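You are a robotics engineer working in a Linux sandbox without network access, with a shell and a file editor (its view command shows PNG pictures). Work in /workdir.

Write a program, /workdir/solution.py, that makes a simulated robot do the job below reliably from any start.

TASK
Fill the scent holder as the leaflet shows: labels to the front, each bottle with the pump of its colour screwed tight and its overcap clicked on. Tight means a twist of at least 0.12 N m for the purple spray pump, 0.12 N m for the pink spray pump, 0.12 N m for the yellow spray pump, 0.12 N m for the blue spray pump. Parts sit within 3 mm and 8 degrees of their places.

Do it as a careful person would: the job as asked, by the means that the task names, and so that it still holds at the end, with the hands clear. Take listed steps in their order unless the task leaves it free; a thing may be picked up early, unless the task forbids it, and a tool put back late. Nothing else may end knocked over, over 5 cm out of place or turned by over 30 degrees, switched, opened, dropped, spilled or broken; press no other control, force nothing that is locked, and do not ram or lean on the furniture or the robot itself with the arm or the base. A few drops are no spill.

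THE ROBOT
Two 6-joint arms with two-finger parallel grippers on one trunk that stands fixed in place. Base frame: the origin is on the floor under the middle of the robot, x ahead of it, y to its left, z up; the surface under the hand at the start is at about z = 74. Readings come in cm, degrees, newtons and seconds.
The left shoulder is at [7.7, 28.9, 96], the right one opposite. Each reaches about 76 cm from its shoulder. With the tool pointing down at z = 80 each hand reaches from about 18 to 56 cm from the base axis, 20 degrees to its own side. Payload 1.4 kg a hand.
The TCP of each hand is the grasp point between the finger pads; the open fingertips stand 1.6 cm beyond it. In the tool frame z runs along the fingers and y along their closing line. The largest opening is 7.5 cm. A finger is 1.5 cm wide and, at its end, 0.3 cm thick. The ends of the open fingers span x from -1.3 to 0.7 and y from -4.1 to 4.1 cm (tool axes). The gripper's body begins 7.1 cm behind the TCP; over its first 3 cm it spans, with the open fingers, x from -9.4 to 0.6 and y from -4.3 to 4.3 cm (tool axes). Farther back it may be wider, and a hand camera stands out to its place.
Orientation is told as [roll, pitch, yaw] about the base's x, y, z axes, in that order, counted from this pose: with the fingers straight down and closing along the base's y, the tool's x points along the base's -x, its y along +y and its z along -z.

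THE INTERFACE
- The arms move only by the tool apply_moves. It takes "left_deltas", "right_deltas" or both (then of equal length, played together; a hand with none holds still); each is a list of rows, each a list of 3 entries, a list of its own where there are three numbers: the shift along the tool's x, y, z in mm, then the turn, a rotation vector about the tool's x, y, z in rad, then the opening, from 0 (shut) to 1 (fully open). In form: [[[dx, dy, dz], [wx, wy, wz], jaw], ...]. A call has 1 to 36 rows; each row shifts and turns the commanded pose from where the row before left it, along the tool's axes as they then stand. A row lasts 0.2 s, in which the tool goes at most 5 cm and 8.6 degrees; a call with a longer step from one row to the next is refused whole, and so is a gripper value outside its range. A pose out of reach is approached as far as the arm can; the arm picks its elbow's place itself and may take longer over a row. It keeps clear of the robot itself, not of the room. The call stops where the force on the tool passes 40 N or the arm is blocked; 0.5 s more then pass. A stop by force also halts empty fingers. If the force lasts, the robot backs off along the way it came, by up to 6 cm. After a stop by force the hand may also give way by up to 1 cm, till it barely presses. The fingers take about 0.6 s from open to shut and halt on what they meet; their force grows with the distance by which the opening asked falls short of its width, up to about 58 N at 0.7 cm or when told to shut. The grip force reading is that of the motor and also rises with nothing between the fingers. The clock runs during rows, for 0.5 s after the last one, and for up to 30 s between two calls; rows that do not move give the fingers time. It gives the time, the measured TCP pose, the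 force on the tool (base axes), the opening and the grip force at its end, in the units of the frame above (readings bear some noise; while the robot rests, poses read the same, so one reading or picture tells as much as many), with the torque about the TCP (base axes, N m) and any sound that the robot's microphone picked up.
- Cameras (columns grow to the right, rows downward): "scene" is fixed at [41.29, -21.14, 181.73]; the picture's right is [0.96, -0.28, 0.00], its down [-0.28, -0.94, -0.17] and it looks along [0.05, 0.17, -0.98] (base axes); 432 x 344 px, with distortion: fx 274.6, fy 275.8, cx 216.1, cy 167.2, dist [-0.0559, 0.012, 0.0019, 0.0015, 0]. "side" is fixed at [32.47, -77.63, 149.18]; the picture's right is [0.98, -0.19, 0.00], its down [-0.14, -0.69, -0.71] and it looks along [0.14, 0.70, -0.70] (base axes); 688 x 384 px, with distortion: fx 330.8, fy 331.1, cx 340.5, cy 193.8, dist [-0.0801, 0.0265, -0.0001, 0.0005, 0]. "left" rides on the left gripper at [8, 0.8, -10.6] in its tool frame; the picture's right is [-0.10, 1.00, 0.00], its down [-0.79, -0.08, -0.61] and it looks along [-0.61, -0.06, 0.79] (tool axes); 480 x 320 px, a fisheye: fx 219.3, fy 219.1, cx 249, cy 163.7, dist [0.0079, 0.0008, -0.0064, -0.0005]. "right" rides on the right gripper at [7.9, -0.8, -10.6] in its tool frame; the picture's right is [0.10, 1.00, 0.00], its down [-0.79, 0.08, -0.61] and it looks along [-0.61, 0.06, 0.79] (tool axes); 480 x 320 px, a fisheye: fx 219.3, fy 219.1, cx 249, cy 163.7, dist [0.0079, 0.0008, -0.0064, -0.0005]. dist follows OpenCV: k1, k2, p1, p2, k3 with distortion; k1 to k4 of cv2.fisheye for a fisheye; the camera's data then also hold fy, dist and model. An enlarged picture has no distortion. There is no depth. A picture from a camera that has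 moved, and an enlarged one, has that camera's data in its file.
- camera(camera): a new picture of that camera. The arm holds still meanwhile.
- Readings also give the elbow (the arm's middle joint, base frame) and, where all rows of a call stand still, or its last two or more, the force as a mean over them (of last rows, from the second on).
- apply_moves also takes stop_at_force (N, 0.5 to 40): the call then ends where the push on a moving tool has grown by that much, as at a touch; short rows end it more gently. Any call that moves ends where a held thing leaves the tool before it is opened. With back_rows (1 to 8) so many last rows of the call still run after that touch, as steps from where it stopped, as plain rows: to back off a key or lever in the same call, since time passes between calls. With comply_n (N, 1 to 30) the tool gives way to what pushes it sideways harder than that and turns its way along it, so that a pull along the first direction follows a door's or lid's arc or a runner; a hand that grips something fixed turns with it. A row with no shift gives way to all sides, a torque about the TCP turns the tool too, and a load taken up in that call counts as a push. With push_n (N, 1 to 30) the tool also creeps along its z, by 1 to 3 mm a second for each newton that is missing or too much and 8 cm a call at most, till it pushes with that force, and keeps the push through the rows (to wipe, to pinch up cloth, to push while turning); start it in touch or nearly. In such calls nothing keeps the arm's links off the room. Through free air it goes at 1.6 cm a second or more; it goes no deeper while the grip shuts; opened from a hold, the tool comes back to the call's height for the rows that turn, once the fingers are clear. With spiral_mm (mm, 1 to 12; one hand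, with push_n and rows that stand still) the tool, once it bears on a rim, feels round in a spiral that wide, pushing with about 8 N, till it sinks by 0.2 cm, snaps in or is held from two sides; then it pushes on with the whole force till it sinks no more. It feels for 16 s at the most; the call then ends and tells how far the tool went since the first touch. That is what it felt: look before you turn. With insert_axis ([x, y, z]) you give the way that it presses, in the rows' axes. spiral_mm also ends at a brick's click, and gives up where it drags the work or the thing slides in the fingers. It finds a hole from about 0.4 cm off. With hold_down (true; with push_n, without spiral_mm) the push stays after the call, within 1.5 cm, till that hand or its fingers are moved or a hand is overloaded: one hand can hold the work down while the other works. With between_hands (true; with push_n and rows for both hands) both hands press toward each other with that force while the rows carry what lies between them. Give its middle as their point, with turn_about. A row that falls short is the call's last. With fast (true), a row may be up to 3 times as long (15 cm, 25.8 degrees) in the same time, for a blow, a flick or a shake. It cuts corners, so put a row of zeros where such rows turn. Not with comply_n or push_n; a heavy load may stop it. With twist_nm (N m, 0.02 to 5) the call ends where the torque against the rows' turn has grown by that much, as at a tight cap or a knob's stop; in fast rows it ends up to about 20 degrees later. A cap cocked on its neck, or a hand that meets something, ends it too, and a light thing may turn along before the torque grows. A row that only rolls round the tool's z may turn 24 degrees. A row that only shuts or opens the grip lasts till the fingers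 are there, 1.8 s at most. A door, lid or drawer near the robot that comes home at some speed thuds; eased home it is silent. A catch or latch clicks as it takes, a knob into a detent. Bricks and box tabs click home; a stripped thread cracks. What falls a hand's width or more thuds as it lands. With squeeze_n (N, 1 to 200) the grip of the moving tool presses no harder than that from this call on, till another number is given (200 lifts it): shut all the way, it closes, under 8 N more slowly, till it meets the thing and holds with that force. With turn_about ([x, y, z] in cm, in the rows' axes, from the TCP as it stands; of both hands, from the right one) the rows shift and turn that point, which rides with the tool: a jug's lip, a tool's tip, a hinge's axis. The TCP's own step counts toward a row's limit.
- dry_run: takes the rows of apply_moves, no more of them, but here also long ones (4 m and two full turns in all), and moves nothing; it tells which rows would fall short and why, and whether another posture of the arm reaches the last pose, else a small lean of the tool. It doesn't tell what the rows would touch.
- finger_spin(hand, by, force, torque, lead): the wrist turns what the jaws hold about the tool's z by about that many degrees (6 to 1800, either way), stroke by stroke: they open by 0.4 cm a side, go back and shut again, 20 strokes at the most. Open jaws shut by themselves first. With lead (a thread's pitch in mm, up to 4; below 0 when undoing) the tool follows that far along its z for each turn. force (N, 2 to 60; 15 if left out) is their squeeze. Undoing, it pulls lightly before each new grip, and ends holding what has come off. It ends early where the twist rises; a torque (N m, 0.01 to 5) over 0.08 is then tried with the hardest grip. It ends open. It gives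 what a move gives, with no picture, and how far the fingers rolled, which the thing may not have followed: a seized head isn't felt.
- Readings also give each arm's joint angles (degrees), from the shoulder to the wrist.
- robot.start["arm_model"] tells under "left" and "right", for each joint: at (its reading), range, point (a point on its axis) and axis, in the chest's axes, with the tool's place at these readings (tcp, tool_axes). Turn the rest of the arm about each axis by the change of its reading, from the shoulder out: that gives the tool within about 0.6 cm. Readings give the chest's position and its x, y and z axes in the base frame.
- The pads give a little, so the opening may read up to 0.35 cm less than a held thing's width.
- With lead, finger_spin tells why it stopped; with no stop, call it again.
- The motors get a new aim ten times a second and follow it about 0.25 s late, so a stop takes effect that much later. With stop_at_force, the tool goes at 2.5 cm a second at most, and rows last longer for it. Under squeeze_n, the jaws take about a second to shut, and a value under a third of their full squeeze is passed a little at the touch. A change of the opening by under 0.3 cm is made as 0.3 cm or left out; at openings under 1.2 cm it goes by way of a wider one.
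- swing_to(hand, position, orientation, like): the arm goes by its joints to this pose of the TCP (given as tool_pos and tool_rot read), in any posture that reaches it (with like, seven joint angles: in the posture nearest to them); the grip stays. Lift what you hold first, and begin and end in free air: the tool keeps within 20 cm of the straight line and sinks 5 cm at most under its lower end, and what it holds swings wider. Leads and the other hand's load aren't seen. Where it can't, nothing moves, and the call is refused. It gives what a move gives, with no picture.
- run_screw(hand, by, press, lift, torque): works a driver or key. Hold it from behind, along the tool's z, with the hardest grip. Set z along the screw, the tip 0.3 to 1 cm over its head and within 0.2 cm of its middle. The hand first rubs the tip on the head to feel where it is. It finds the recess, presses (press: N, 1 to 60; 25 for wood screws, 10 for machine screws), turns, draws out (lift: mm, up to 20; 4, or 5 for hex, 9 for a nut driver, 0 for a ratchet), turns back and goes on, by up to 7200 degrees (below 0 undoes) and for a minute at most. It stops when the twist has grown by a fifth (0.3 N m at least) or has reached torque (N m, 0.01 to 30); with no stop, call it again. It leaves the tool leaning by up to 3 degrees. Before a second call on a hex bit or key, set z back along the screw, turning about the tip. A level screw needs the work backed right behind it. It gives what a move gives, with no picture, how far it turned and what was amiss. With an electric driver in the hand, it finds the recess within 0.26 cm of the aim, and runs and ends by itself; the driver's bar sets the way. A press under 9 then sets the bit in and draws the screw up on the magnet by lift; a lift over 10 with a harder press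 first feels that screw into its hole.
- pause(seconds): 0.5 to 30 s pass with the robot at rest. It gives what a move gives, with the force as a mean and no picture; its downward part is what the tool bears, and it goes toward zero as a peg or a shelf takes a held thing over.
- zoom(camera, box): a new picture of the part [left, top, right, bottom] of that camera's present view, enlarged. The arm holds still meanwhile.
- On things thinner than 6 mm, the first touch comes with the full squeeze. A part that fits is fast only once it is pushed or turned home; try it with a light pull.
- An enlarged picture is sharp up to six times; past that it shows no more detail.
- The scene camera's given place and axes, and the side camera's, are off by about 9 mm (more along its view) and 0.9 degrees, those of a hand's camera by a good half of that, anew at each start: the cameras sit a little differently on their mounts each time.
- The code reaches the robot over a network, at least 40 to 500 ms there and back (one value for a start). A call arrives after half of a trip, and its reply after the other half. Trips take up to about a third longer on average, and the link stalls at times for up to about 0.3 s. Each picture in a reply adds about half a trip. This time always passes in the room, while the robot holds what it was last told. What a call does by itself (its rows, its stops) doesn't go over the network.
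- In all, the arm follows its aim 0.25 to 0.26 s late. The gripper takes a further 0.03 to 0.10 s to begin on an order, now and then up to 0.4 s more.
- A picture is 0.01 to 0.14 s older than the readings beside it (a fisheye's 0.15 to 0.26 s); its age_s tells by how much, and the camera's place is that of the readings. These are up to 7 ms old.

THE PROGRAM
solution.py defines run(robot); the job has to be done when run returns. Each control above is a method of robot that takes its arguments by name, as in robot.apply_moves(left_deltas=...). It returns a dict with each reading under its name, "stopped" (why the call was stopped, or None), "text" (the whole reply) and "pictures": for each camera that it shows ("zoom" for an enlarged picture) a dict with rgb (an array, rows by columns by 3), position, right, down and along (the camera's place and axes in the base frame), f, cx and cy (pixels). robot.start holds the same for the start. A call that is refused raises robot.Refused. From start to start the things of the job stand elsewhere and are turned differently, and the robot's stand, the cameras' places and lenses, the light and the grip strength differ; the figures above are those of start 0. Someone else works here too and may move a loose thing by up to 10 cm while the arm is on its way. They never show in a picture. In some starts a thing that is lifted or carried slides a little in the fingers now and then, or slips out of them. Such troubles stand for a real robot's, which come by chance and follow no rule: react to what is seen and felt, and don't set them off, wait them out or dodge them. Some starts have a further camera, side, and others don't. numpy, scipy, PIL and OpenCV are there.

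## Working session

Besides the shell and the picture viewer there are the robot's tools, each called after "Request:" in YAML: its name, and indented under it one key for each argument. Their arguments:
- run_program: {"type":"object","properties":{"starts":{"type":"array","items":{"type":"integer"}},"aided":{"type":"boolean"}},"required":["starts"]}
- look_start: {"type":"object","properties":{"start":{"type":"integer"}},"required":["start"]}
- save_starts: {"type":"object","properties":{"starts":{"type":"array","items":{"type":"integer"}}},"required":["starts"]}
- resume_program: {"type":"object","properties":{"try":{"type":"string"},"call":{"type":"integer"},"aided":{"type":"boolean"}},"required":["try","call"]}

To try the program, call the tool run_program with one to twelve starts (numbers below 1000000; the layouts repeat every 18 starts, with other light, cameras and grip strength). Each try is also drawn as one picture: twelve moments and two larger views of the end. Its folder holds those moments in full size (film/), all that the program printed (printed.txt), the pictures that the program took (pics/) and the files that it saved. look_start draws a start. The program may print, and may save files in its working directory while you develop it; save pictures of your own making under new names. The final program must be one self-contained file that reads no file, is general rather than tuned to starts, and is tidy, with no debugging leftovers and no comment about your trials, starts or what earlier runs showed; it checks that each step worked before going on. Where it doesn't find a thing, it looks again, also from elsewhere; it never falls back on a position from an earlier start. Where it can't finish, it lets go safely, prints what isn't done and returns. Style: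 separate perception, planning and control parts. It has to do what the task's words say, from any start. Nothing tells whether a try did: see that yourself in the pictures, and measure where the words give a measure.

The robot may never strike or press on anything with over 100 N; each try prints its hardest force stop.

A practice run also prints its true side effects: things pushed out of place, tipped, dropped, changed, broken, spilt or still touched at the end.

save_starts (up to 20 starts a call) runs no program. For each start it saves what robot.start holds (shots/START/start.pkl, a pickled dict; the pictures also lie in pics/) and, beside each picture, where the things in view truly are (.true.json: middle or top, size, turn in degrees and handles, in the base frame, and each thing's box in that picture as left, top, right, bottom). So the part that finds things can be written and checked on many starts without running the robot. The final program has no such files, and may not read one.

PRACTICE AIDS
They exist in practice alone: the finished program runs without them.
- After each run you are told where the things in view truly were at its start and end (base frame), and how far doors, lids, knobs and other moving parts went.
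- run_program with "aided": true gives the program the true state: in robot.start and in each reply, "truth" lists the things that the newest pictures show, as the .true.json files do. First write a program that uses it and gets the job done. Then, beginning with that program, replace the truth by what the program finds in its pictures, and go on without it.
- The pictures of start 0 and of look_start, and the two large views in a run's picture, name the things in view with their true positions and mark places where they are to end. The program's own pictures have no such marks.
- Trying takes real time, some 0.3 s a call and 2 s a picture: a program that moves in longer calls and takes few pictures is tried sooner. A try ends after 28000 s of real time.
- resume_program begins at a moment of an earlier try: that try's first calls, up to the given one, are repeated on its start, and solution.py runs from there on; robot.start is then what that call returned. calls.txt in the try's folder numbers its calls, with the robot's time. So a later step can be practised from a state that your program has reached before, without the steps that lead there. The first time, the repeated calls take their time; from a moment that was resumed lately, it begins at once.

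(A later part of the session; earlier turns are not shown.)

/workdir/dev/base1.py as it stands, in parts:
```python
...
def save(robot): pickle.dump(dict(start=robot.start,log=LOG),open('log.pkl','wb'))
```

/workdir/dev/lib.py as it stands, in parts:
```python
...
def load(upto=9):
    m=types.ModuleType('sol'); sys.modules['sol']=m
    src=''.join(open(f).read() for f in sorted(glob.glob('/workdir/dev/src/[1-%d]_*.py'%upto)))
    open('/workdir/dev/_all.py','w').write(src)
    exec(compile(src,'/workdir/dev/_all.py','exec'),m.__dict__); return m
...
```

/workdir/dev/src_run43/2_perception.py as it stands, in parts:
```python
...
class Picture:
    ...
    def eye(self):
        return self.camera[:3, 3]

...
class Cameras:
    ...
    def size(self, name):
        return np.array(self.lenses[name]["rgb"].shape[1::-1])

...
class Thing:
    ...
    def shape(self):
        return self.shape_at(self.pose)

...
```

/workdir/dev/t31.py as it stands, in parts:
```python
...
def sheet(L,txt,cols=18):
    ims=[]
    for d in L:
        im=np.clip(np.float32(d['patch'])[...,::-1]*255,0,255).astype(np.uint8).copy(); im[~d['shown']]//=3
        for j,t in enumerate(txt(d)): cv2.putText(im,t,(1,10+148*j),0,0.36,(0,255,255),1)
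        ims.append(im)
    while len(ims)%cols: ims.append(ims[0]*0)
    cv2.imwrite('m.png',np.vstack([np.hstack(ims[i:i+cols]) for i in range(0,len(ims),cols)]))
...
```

```bash
cd /workdir; ls runs/045_start90; sed -n 1,5p runs/045_start90/calls.txt | cut -c1-300; sed -n 600,612p runs/045_start90/calls.txt | cut -c1-300; for d in runs/045_*; do echo $d $(cmp $d/solution.py solution.py && echo same) left=$(grep -c "left the tool" $d/calls.txt) thud=$(grep -ci thud $d/calls.txt) crack=$(grep -ci crack $d/calls.txt) snap=$(grep -ciE "snap|click" $d/calls.txt) stop=$(grep -ci "stopped" $d/calls.txt); done
```

```text
calls.txt
film
film.png
pics
printed.txt
solution.py
1 1.8 s swing_to
2 2.8 s swing_to
3 2.9 s zoom
4 3.0 s zoom
5 3.2 s zoom
600 1068.0 s apply_moves
601 1070.2 s apply_moves
602 1072.4 s apply_moves
603 1074.4 s apply_moves
604 1077.0 s apply_moves
605 1079.6 s apply_moves
606 1082.2 s apply_moves
607 1084.8 s apply_moves
608 1087.3 s apply_moves
609 1090.1 s apply_moves
610 1092.7 s apply_moves
611 1095.3 s apply_moves
612 1096.3 s apply_moves
runs/045_start100 same left=0 thud=0 crack=0 snap=0 stop=0
runs/045_start101 same left=0 thud=0 crack=0 snap=0 stop=0
runs/045_start90 same left=0 thud=0 crack=0 snap=0 stop=0
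runs/045_start91 same left=0 thud=0 crack=0 snap=0 stop=0
runs/045_start92 same left=0 thud=0 crack=0 snap=0 stop=0
runs/045_start93 same left=0 thud=0 crack=0 snap=0 stop=0
runs/045_start94 same left=0 thud=0 crack=0 snap=0 stop=0
runs/045_start95 same left=0 thud=0 crack=0 snap=0 stop=0
runs/045_start96 same left=0 thud=0 crack=0 snap=0 stop=0
runs/045_start97 same left=0 thud=0 crack=0 snap=0 stop=0
runs/045_start98 same left=0 thud=0 crack=0 snap=0 stop=0
runs/045_start99 same left=0 thud=0 crack=0 snap=0 stop=0
```

View /workdir/runs/045_start99/film.png

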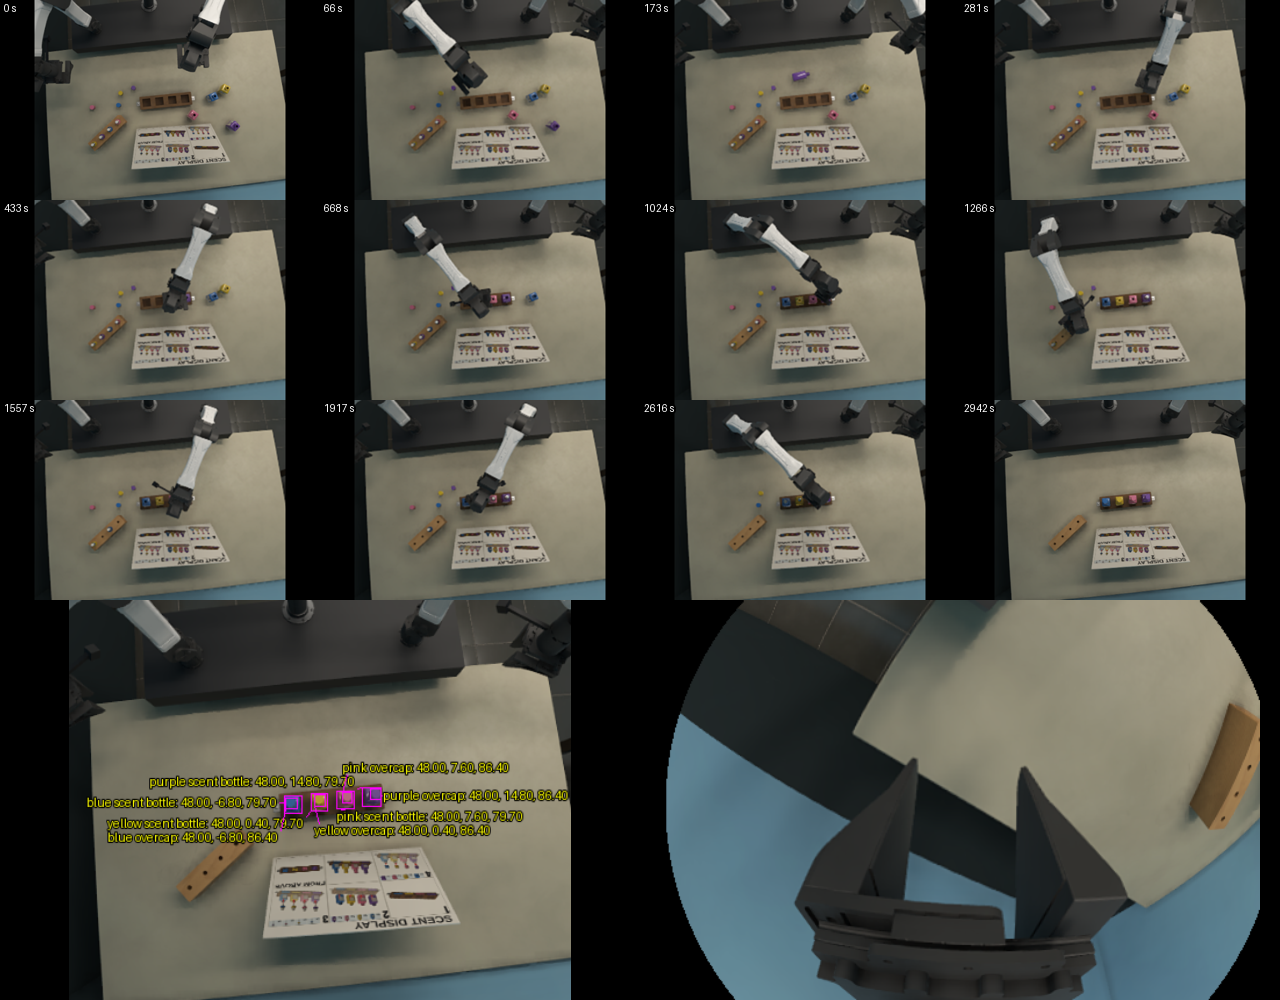

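```bash
cd /workdir; ls runs/045_start99/pics | head -30; ls runs/045_start99/pics | wc -l; cat runs/045_start99/pics/$(ls runs/045_start99/pics | grep json | sed -n 8p) | head -c 700; echo; awk '{print $4}' runs/045_start99/calls.txt | sort | uniq -c; sed -n '/^class Cameras/,/^class /p' dev/src/4_control.py dev/src/2_perception.py | head -80
```

```text
000_left.json
000_left.png
000_right.json
000_right.png
000_scene.json
000_scene.png
000_side.json
000_side.png
003_zoom.json
003_zoom.png
004_zoom.json
004_zoom.png
005_zoom.json
005_zoom.png
006_zoom.json
006_zoom.png
007_zoom.json
007_zoom.png
008_zoom.json
008_zoom.png
009_zoom.json
009_zoom.png
010_zoom.json
010_zoom.png
012_zoom.json
012_zoom.png
013_zoom.json
013_zoom.png
016_zoom.json
016_zoom.png
640
{"position": [56.3, 0.24, 183.82], "right": [0.1115, 0.9938, 0.0], "down": [0.987, -0.1107, -0.1163], "along": [-0.1155, 0.013, -0.9932], "f": 884.2, "cx": 216.7, "cy": 466.4, "age_s": 0.106}
   1169 apply_moves
     22 swing_to
    316 zoom
class Cameras:
    """Takes pictures, and gives each the camera's calibrated pose."""

    def __init__(self, robot, calibration):
        self.robot, self.calibration = robot, calibration
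        self.lenses = robot.start["pictures"]
        self.gains = {name: self.white_balance(name) for name in self.lenses}

    def size(self, name):
        return np.array(self.lenses[name]["rgb"].shape[1::-1])

    def lens_pixels(self, name, camera, points):
        """Where points fall in the camera's own, distorted picture."""
        lens, local = self.lenses[name], apply(inverse(camera), points)
        k = lens["dist"]
        radius = np.hypot(local[:, 0], local[:, 1]) + 1e-9
        angle = np.arctan2(radius, local[:, 2])
        if lens["model"] == "fisheye":
            bent = angle * np.polyval([*k[::-1], 1], np.minimum(angle, 1.3) ** 2)
        else:
            slope = np.tan(np.minimum(angle, 1.1))
            bent = slope * (1 + k[0] * slope ** 2 + k[1] * slope ** 4)
        return [lens["cx"], lens["cy"]] + local[:, :2] * (lens["f"] * bent / radius)[:, None]

    def white_balance(self, name):
        lens = self.lenses[name]
        table = corners(np.arange(28, 62), np.arange(-50, 50), [TABLE])
        pixels = self.lens_pixels(name, camera_pose(lens), table).round().astype(int)
        x, y = pixels[((pixels > 0) & (pixels < self.size(name))).all(1)].T
        colours = lens["rgb"][y, x].astype(float)
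        bright = colours[colours.sum(1) >= np.percentile(colours.sum(1), 45)]
        return TABLE_COLOUR / np.median(bright, 0)

    def zoom(self, name, low, high):
        box = [float(v) for v in (*low, *high)]
        data = ask(self.robot, "zoom", camera=name, box=box)["pictures"]["zoom"]
        joints = None
        if name in HANDS:
            model = self.calibration.models[name]
            joints = model.chain.inverse(camera_pose(data) @ inverse(model.given_mount))[0]
        return Picture(data["rgb"] * self.gains[name], data["f"], (data["cx"], data["cy"]),
                       self.calibration.camera(name, joints), joints)

    def close_up(self, name, camera, points):
        """An enlarged picture of these points, or of as many as are in view."""
        size = self.size(name)
        pixels = np.clip(self.lens_pixels(name, camera, points), 0, size)
        aspect = size.min() if name in HANDS else size
        span = np.clip((np.ptp(pixels, axis=0) + 8) / aspect, 0.25 if name in HANDS else 0.17, 1)
        span = span.max() * aspect
        low = np.clip((pixels.min(0) + pixels.max(0) - span) / 2, 0, size - span)
        return self.zoom(name, low, low + span)

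    def overview(self, name):
        """A wide picture; that of a fixed camera is pieced together from enlarged ones."""
        size = self.size(name)
        if name in HANDS:
            low = (size - size.min()) / 2
            return self.zoom(name, low, size - low)
        focal, centre, span = 3 * self.lenses[name]["f"], 1.5 * size, size * 0.355
        canvas = np.zeros((*(3 * size[::-1]), 3), np.float32)
        for place in itertools.product((0, 0.5, 1), repeat=2):
            low = place * (size - span)
            tile = self.zoom(name, low, low + span)
            scale = focal / tile.focal
            warp = np.c_[scale * np.eye(2), centre - scale * tile.centre]
            cv2.warpAffine(tile.rgb, warp, canvas.shape[1::-1], canvas,
                           borderMode=cv2.BORDER_TRANSPARENT)
        return Picture(canvas, focal, centre, tile.camera)


def silhouette(picture, points, spacing, margin):
    """Points along the outline of a convex solid, with the outward normals in the picture."""
    depth = picture.local(points)[:, 2]
    pixels = picture.pixels(points)
    first = cv2.convexHull(np.float32(pixels), returnPoints=False).ravel()
    second = np.roll(first, -1)
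    sides = pixels[second] - pixels[first]
    lengths = np.linalg.norm(sides, axis=1) + 1e-9
    ends = np.r_[0, np.cumsum(lengths)]
```

```bash
cd /workdir; cat > dev/episodes.py <<'EOF'
import glob,json,sys,os,numpy as np,cv2
from PIL import Image,ImageDraw
tiles=[]
for d in sorted(glob.glob(f'/workdir/runs/{sys.argv[1]}_*'),key=lambda s:int(s.split('start')[1])):
    sc=np.array(json.load(open(d+'/pics/000_scene.json'))['position'])
    times={int(l.split()[0]):float(l.split()[1]) for l in open(d+'/calls.txt') if l[0].isdigit()}
    zs=sorted((int(os.path.basename(f).split('_')[0]),f) for f in glob.glob(d+'/pics/*_zoom.json'))
    scene=[(n,f) for n,f in zs if np.linalg.norm(np.array(json.load(open(f))['position'])-sc)<1]
    groups=[]
    for n,f in scene:
        if groups and n-groups[-1][-1][0]<=1: groups[-1].append((n,f))
        else: groups.append([(n,f)])
    ev=[g for g in groups if len(g)>=9 and g[0][0]>50]
    print(d.split('/')[-1],[(g[0][0],times.get(g[0][0])) for g in ev])
    s=json.load(open(d+'/pics/000_scene.json')); size=np.array(Image.open(d+'/pics/000_scene.png').size)
    for g in ev:
        focal,centre=2.2*s['f'],1.1*size
        canvas=np.zeros((int(2.2*size[1]),int(2.2*size[0]),3),np.uint8)
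        for n,f in g[:9]:
            j=json.load(open(f)); im=np.array(Image.open(f[:-4]+'png').convert('RGB'))
            k=focal/j['f']; warp=np.c_[k*np.eye(2),centre-k*np.array([j['cx'],j['cy']])]
            cv2.warpAffine(im,warp,canvas.shape[1::-1],canvas,borderMode=cv2.BORDER_TRANSPARENT)
        R=np.array([s['right'],s['down'],s['along']])
        P=np.array([[x,y,74] for x in (20,75) for y in (-52,48)])-sc
        p=(P@R.T); p=centre+focal*p[:,:2]/p[:,2:]
        lo=np.maximum(p.min(0),0).astype(int); hi=np.minimum(p.max(0),canvas.shape[1::-1]).astype(int)
        im=Image.fromarray(canvas[lo[1]:hi[1],lo[0]:hi[0]]); im.thumbnail((520,420))
        ImageDraw.Draw(im).text((4,4),f"{d.split('_')[-1]} call {g[0][0]} {times.get(g[0][0])}s",fill=(255,255,0))
        tiles.append(im)
for b in range(0,len(tiles),9):
    t=tiles[b:b+9]; sheet=Image.new('RGB',(520*3,420*((len(t)+2)//3)))
    for i,im in enumerate(t): sheet.paste(im,(520*(i%3),420*(i//3)))
    sheet.save(f'/workdir/dev/episodes_{sys.argv[1]}_{b//9}.png')
EOF
python3 dev/episodes.py 045; ls dev/episodes_*
```

```text
045_start90 [(1299, 2348.6)]
045_start91 []
045_start92 [(1251, 2624.6)]
045_start93 [(1211, 2293.8)]
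045_start94 []
045_start95 []
045_start96 [(1069, 1942.7)]
045_start97 []
045_start98 [(362, 681.3)]
045_start99 [(101, 210.4)]
045_start100 []
045_start101 [(1098, 2092.1)]
dev/episodes_045_0.png
```

View /workdir/dev/episodes_045_0.png

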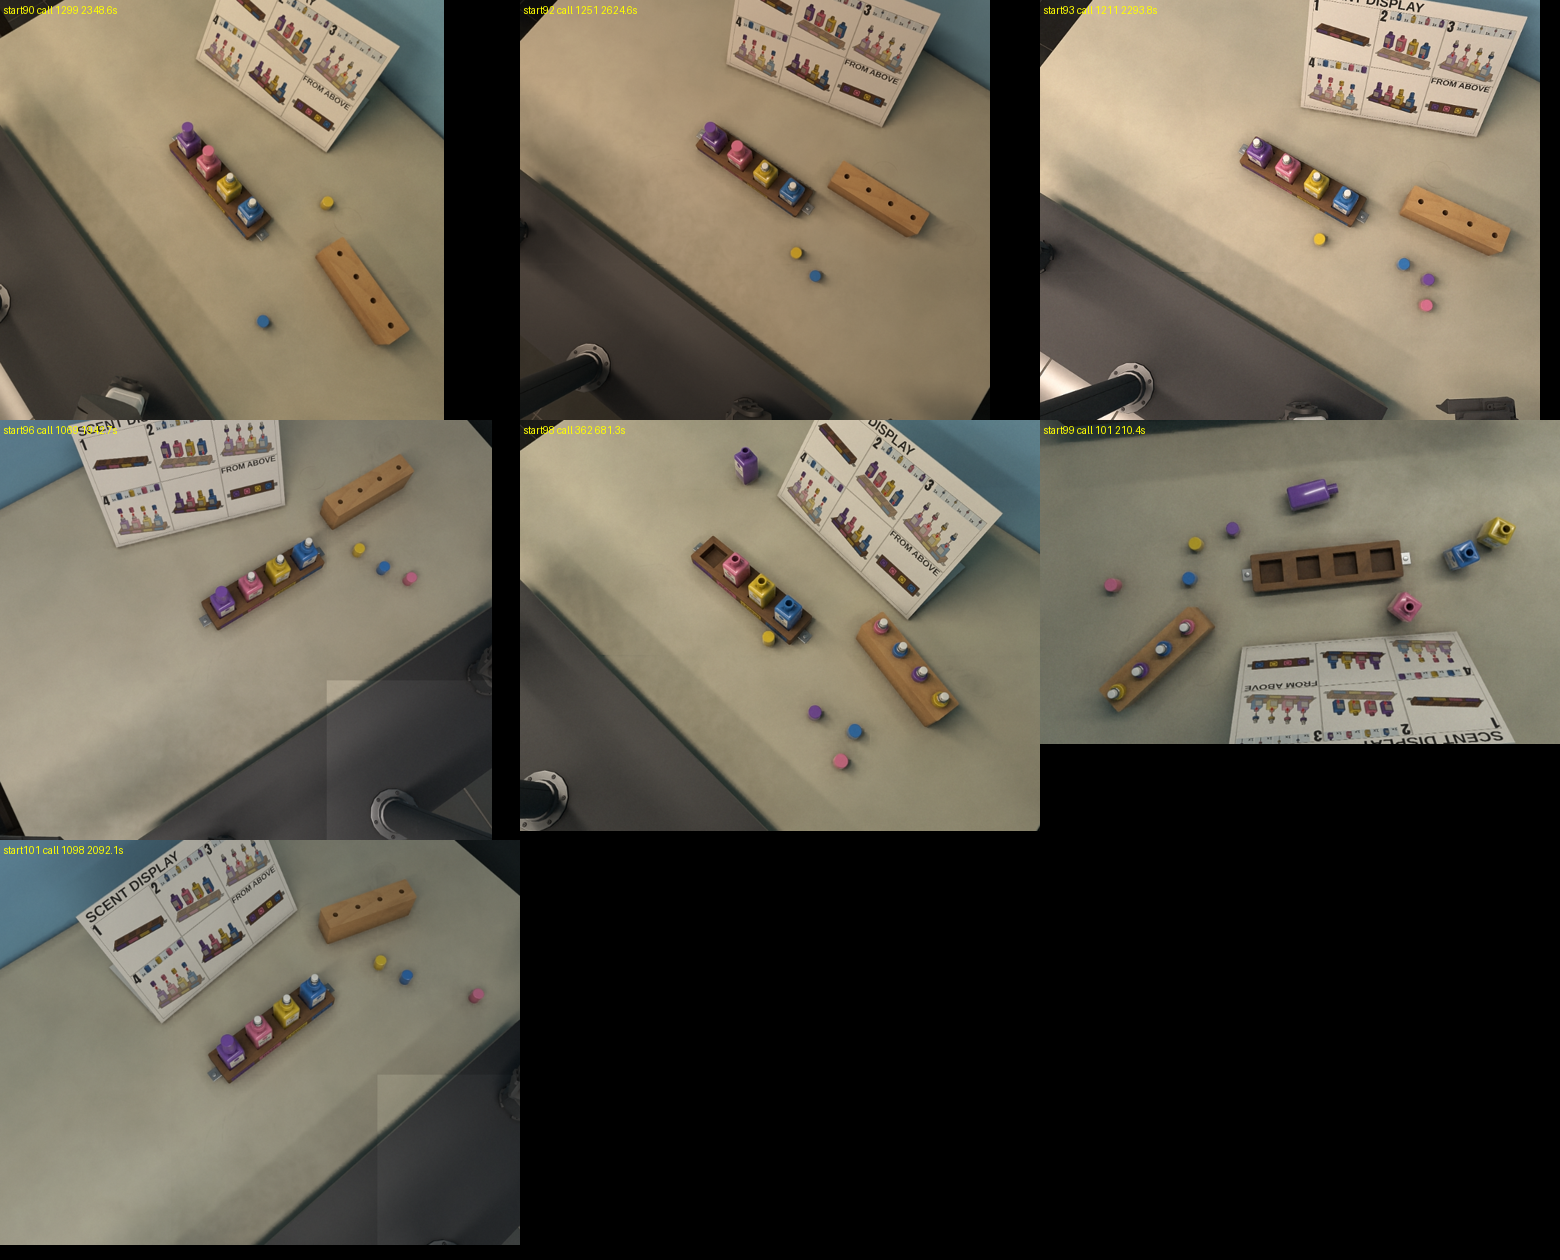

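```bash
cd /workdir; cat > dev/before.py <<'EOF'
import glob,os
from PIL import Image,ImageDraw
rows=[(90,1299,4),(92,1251,4),(93,1211,4),(96,1069,4),(101,1098,4)]
sheet=Image.new('RGB',(260*6,220*5))
def put(s,calls,r):
    d=f'/workdir/runs/045_start{s}'
    times={int(l.split()[0]):float(l.split()[1]) for l in open(d+'/calls.txt') if l[0].isdigit()}
    for i,(n,f) in enumerate(calls):
        im=Image.open(f).convert('RGB'); im.thumbnail((256,216))
        ImageDraw.Draw(im).text((3,3),f"s{s} c{n} {times[n]}",fill=(255,255,0)); sheet.paste(im,(260*(i%6),220*(r+i//6)))
def pics(s): return sorted((int(os.path.basename(f).split('_')[0]),f) for f in glob.glob(f'/workdir/runs/045_start{s}/pics/*_zoom.png'))
for r,(s,c,k) in enumerate(rows): put(s,[p for p in pics(s) if p[0]<c][-6:],r)
sheet.save('/workdir/dev/before_caps.png')
sheet=Image.new('RGB',(260*6,220*3))
put(99,[p for p in pics(99) if 55<p[0]<101][-18:],0)
sheet.save('/workdir/dev/before_99.png')
EOF
python3 dev/before.py; sed -n 55,102p runs/045_start99/calls.txt | tr '\n' ';'
```

```text
55 98.4 s zoom;56 107.3 s apply_moves;57 109.6 s apply_moves;58 116.6 s apply_moves;59 116.8 s zoom;60 124.6 s apply_moves;61 124.8 s zoom;62 125.2 s zoom;63 128.5 s apply_moves;64 128.7 s zoom;65 132.2 s apply_moves;66 134.4 s apply_moves;67 136.7 s apply_moves;68 136.9 s zoom;69 139.4 s apply_moves;70 142.1 s apply_moves;71 144.4 s apply_moves;72 147.3 s apply_moves;73 149.8 s apply_moves;74 152.3 s apply_moves;75 152.6 s zoom;76 162.3 s apply_moves;77 163.8 s apply_moves;78 164.7 s swing_to;79 172.6 s apply_moves;80 176.5 s apply_moves;81 176.6 s zoom;82 176.9 s zoom;83 177.2 s zoom;84 177.5 s zoom;85 177.8 s zoom;86 178.0 s zoom;87 178.3 s zoom;88 178.6 s zoom;89 178.9 s zoom;90 188.9 s apply_moves;91 190.3 s apply_moves;92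 190.5 s zoom;93 193.9 s apply_moves;94 194.1 s zoom;95 201.5 s apply_moves;96 201.7 s zoom;97 202.1 s zoom;98 205.1 s apply_moves;99 205.3 s zoom;100 208.7 s apply_moves;101 210.4 s apply_moves;102 212.7 s apply_moves;
```

View /workdir/dev/before_caps.png

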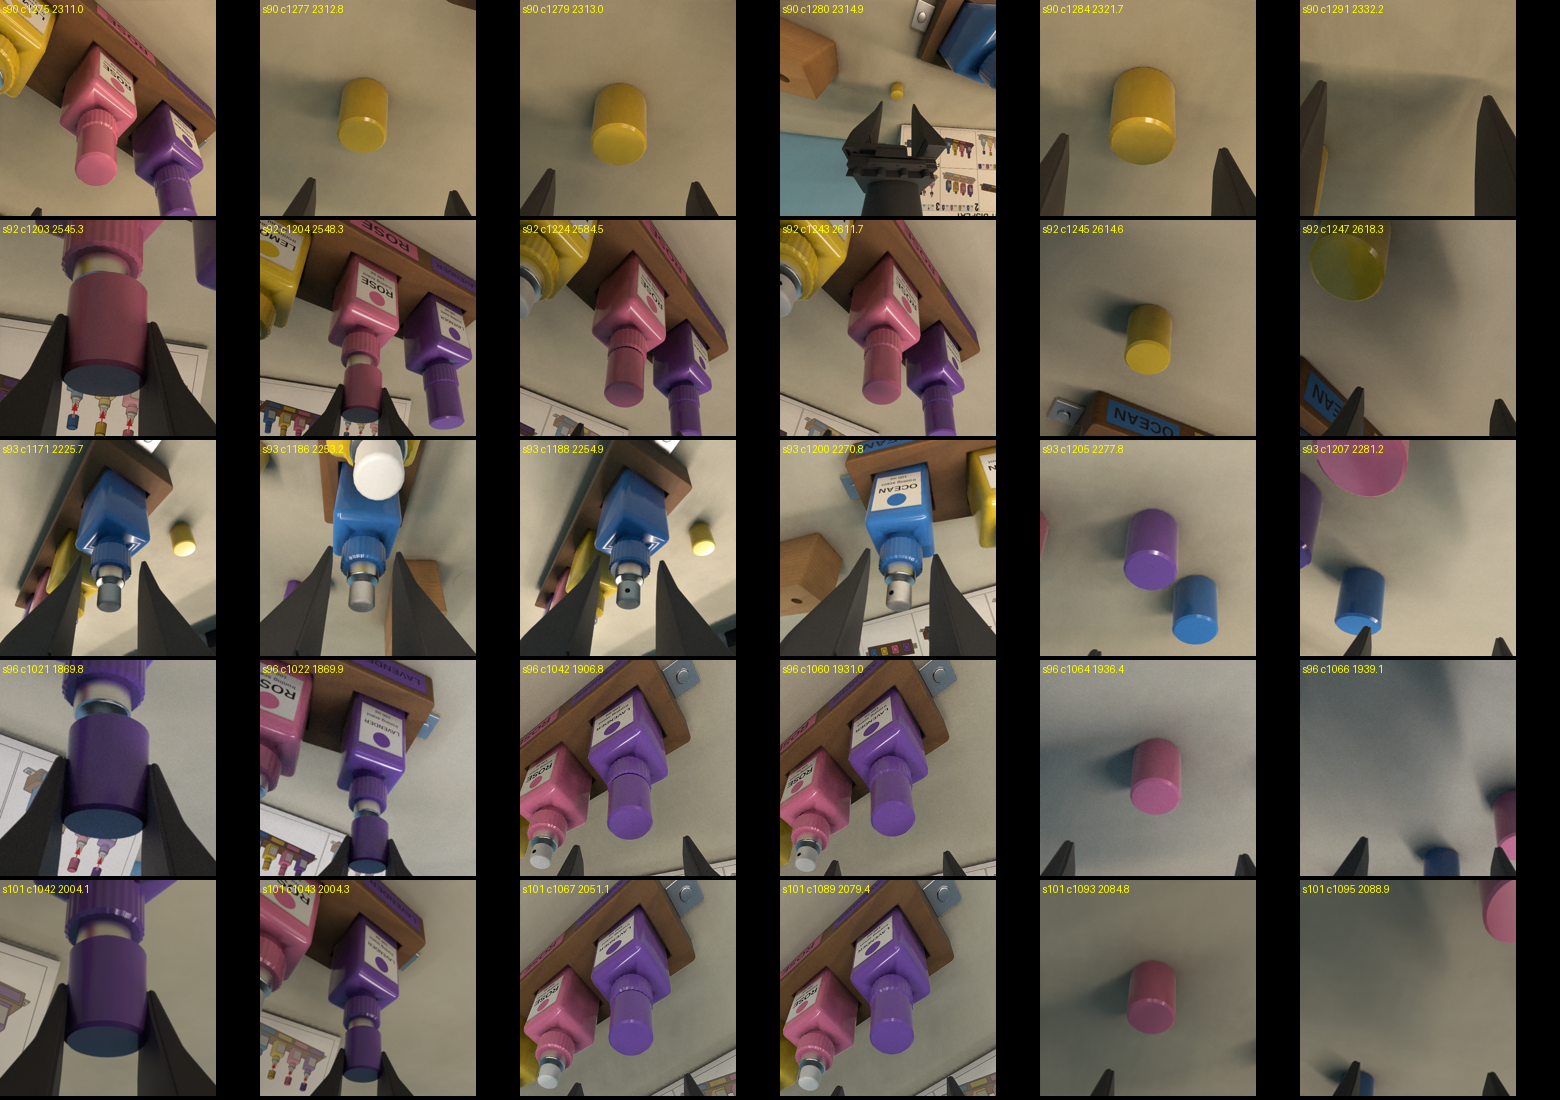

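View /workdir/dev/before_99.png

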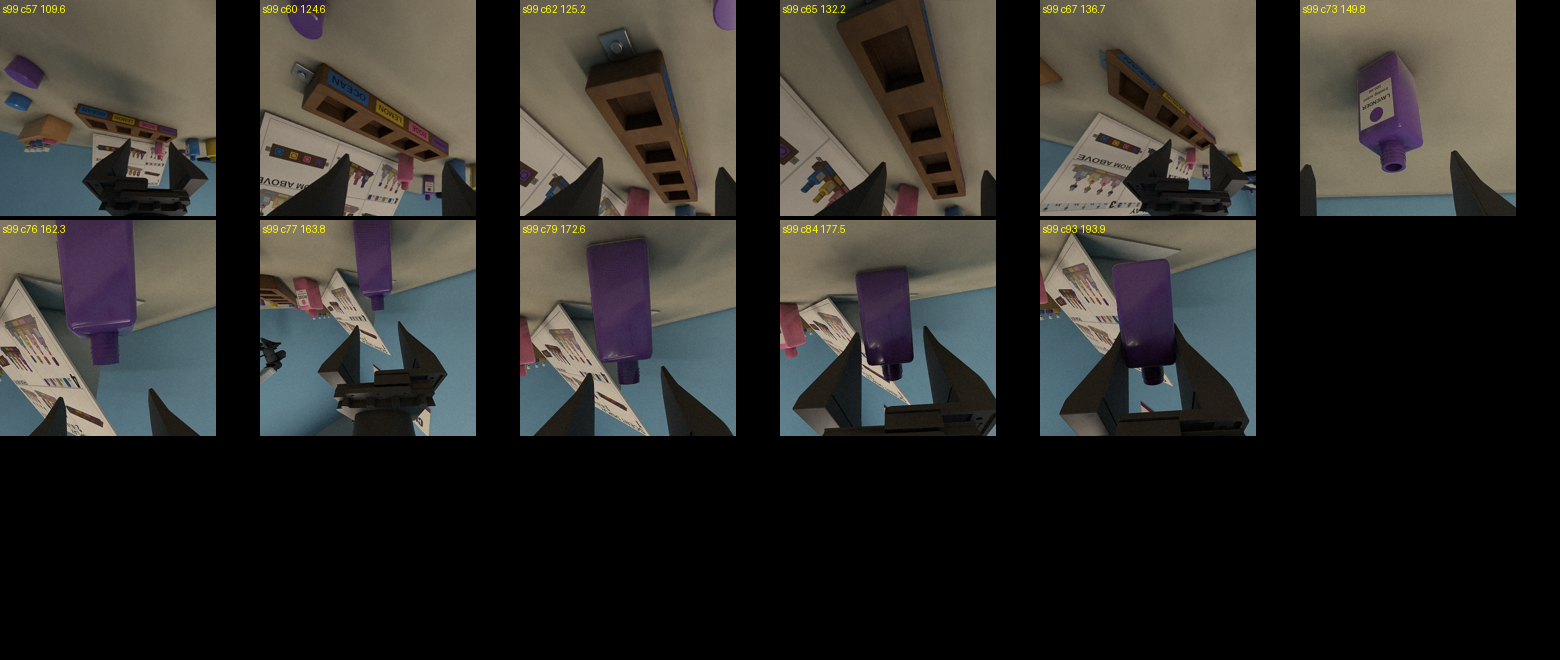

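```bash
cd /workdir; sed -n 1,22p solution.py; echo ...; grep -nE "^\s*#|  # " solution.py | grep -v "=====" | cut -c1-130; echo; grep -niE "trial|\btry [0-9]|start [0-9]|earlier run|todo|fixme|hack" solution.py; awk 'length>100' solution.py | wc -l; for d in runs/045_*; do cmp -s $d/solution.py solution.py && echo -n "same "; done; echo; cat runs/045_start99/printed.txt | cut -c1-200
```

```text
"""Fill the scent holder: the bottles first, then their pumps, then their overcaps.

Lengths are in cm and angles in degrees, except joint angles and twists (radians).
Poses are 4 x 4 matrices in the base frame.

Parts of the file: geometry, perception, planning, control, and the job itself.
"""
import itertools
from collections import namedtuple
from contextlib import suppress
from functools import cached_property, lru_cache

import cv2
import numpy as np
from scipy.ndimage import maximum_filter1d
from scipy.optimize import least_squares
from scipy.spatial import ConvexHull
from scipy.spatial.transform import Rotation

# ======================================================================================
# Geometry
# ======================================================================================
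...
21:# Geometry
30:# In the tool frame: how far along the fingers they grip, and the corner with which they press.
37:# A pump is on its thread, and a cap over the ferrule, if no higher than this above its seat.
39:# Up to this height above its seat, it stays on the bottle when it is let go.
41:# A thing this far below an edge has got past it.
56:# A fit to a picture that shows too little may also fail in its arithmetic.
256:# The turns that leave a thing's outline as it is, but move its label or its open end.
259:# The ways in which each kind may rest on a level top, with the yaws that look different.
277:# Sections of one finger in the tool frame: z, x from and to, y from and to beyond the pad.
425:# Perception
429:# Hue, its tolerance and the least saturation of each paint.
432:# Where a glossy face mirrors the table, only a tint of its paint is left.
776:    # Poses that are turned alike and lie close together share one outline.
1127:# Planning
1130:# How each kind is held: its width, the height of the grip on it, the opening on the way in,
1131:# the squeeze (N), how far above the grip the fingers pause before they pass its widest part,
1132:# how far the empty hand rises to be clear of it, and how far it is lifted.
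1137:# Makeshift holds for things that lie awkwardly: a cap by its two ends, a pump by its tube.
1138:# The fingers may meet the tube at one of the SKEWS; it swivels into line as they close.
1502:# Control
1796:# The job
1806:    # Offsets, along and across the camera's view, at which a fit is tried.
1823:    # ---- moving about
1858:    # ---- looking
2108:    # ---- handling
2203:    # ---- bottles
2247:    # ---- pumps
2334:    # ---- overcaps
2379:    # ---- the whole

0
same same same same same same same same same same same same 
The holder is filled.
```

```bash
cd /workdir; cat > dev/ends.py <<'EOF'
import glob,os
from PIL import Image,ImageDraw
sheet=Image.new('RGB',(390*4,330*3))
for i,s in enumerate(range(90,102)):
    fs=sorted(glob.glob(f'/workdir/runs/045_start{s}/pics/*_zoom.png'),key=lambda f:int(os.path.basename(f).split('_')[0]))
    im=Image.open(fs[-1]).convert('RGB').rotate(180).resize((326,326))
    ImageDraw.Draw(im).text((3,3),f"start {s}",fill=(255,255,0)); sheet.paste(im,(390*(i%4),330*(i//4)))
sheet.save('/workdir/dev/ends_045.png')
EOF
python3 dev/ends.py
```

```text
(no output)
```

View /workdir/dev/ends_045.png

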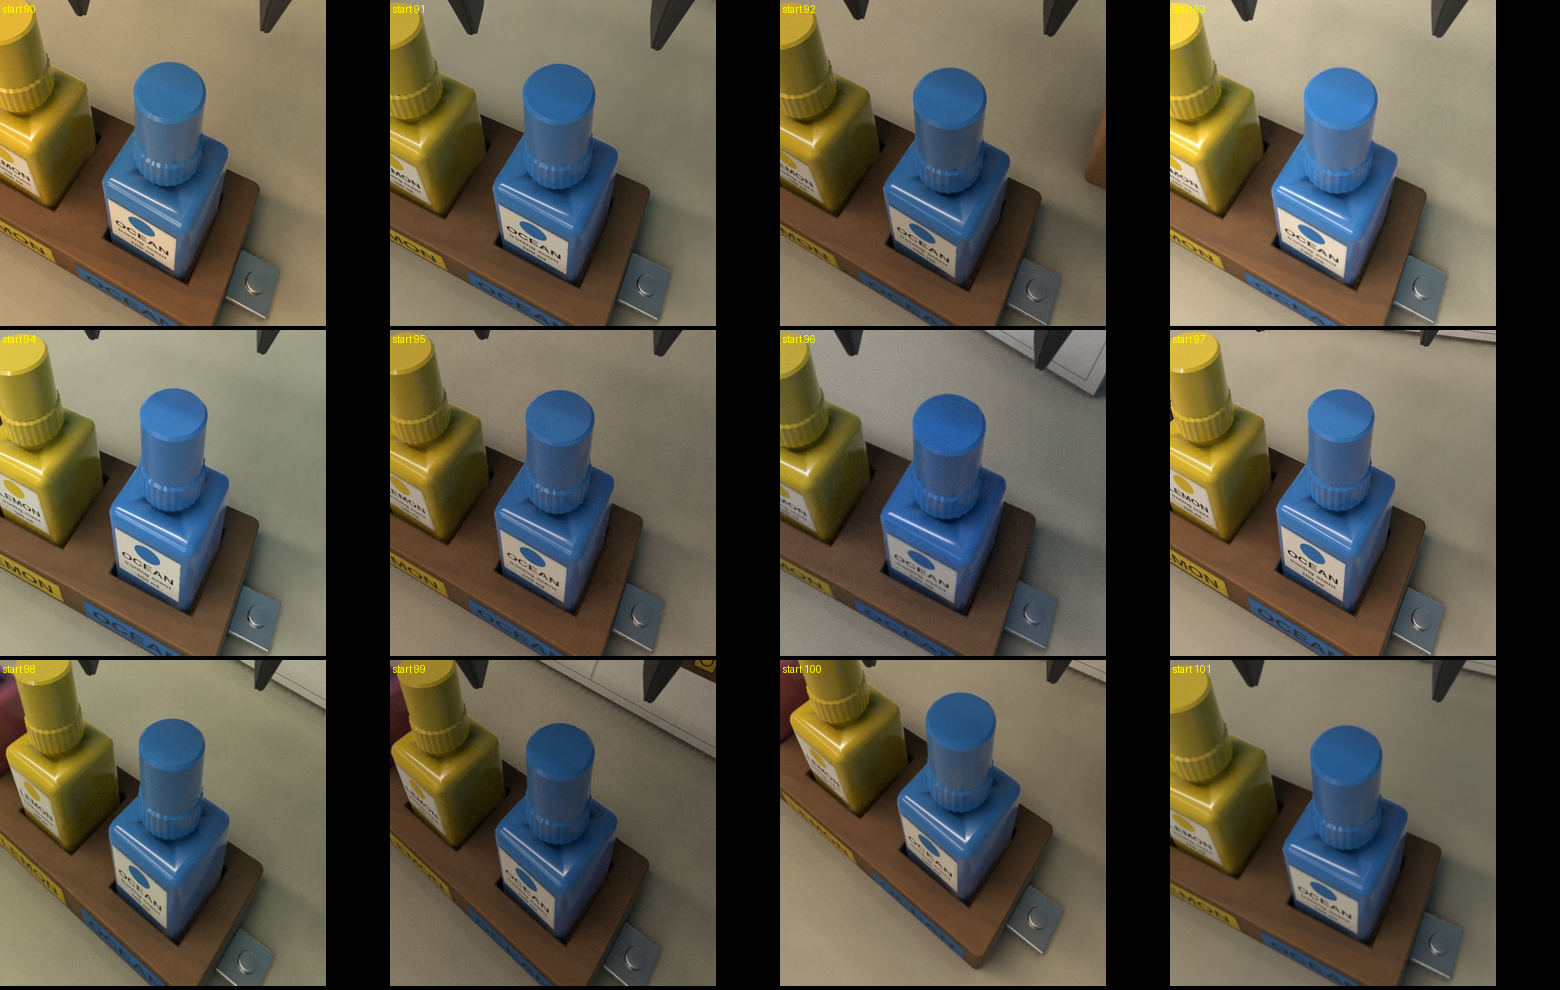

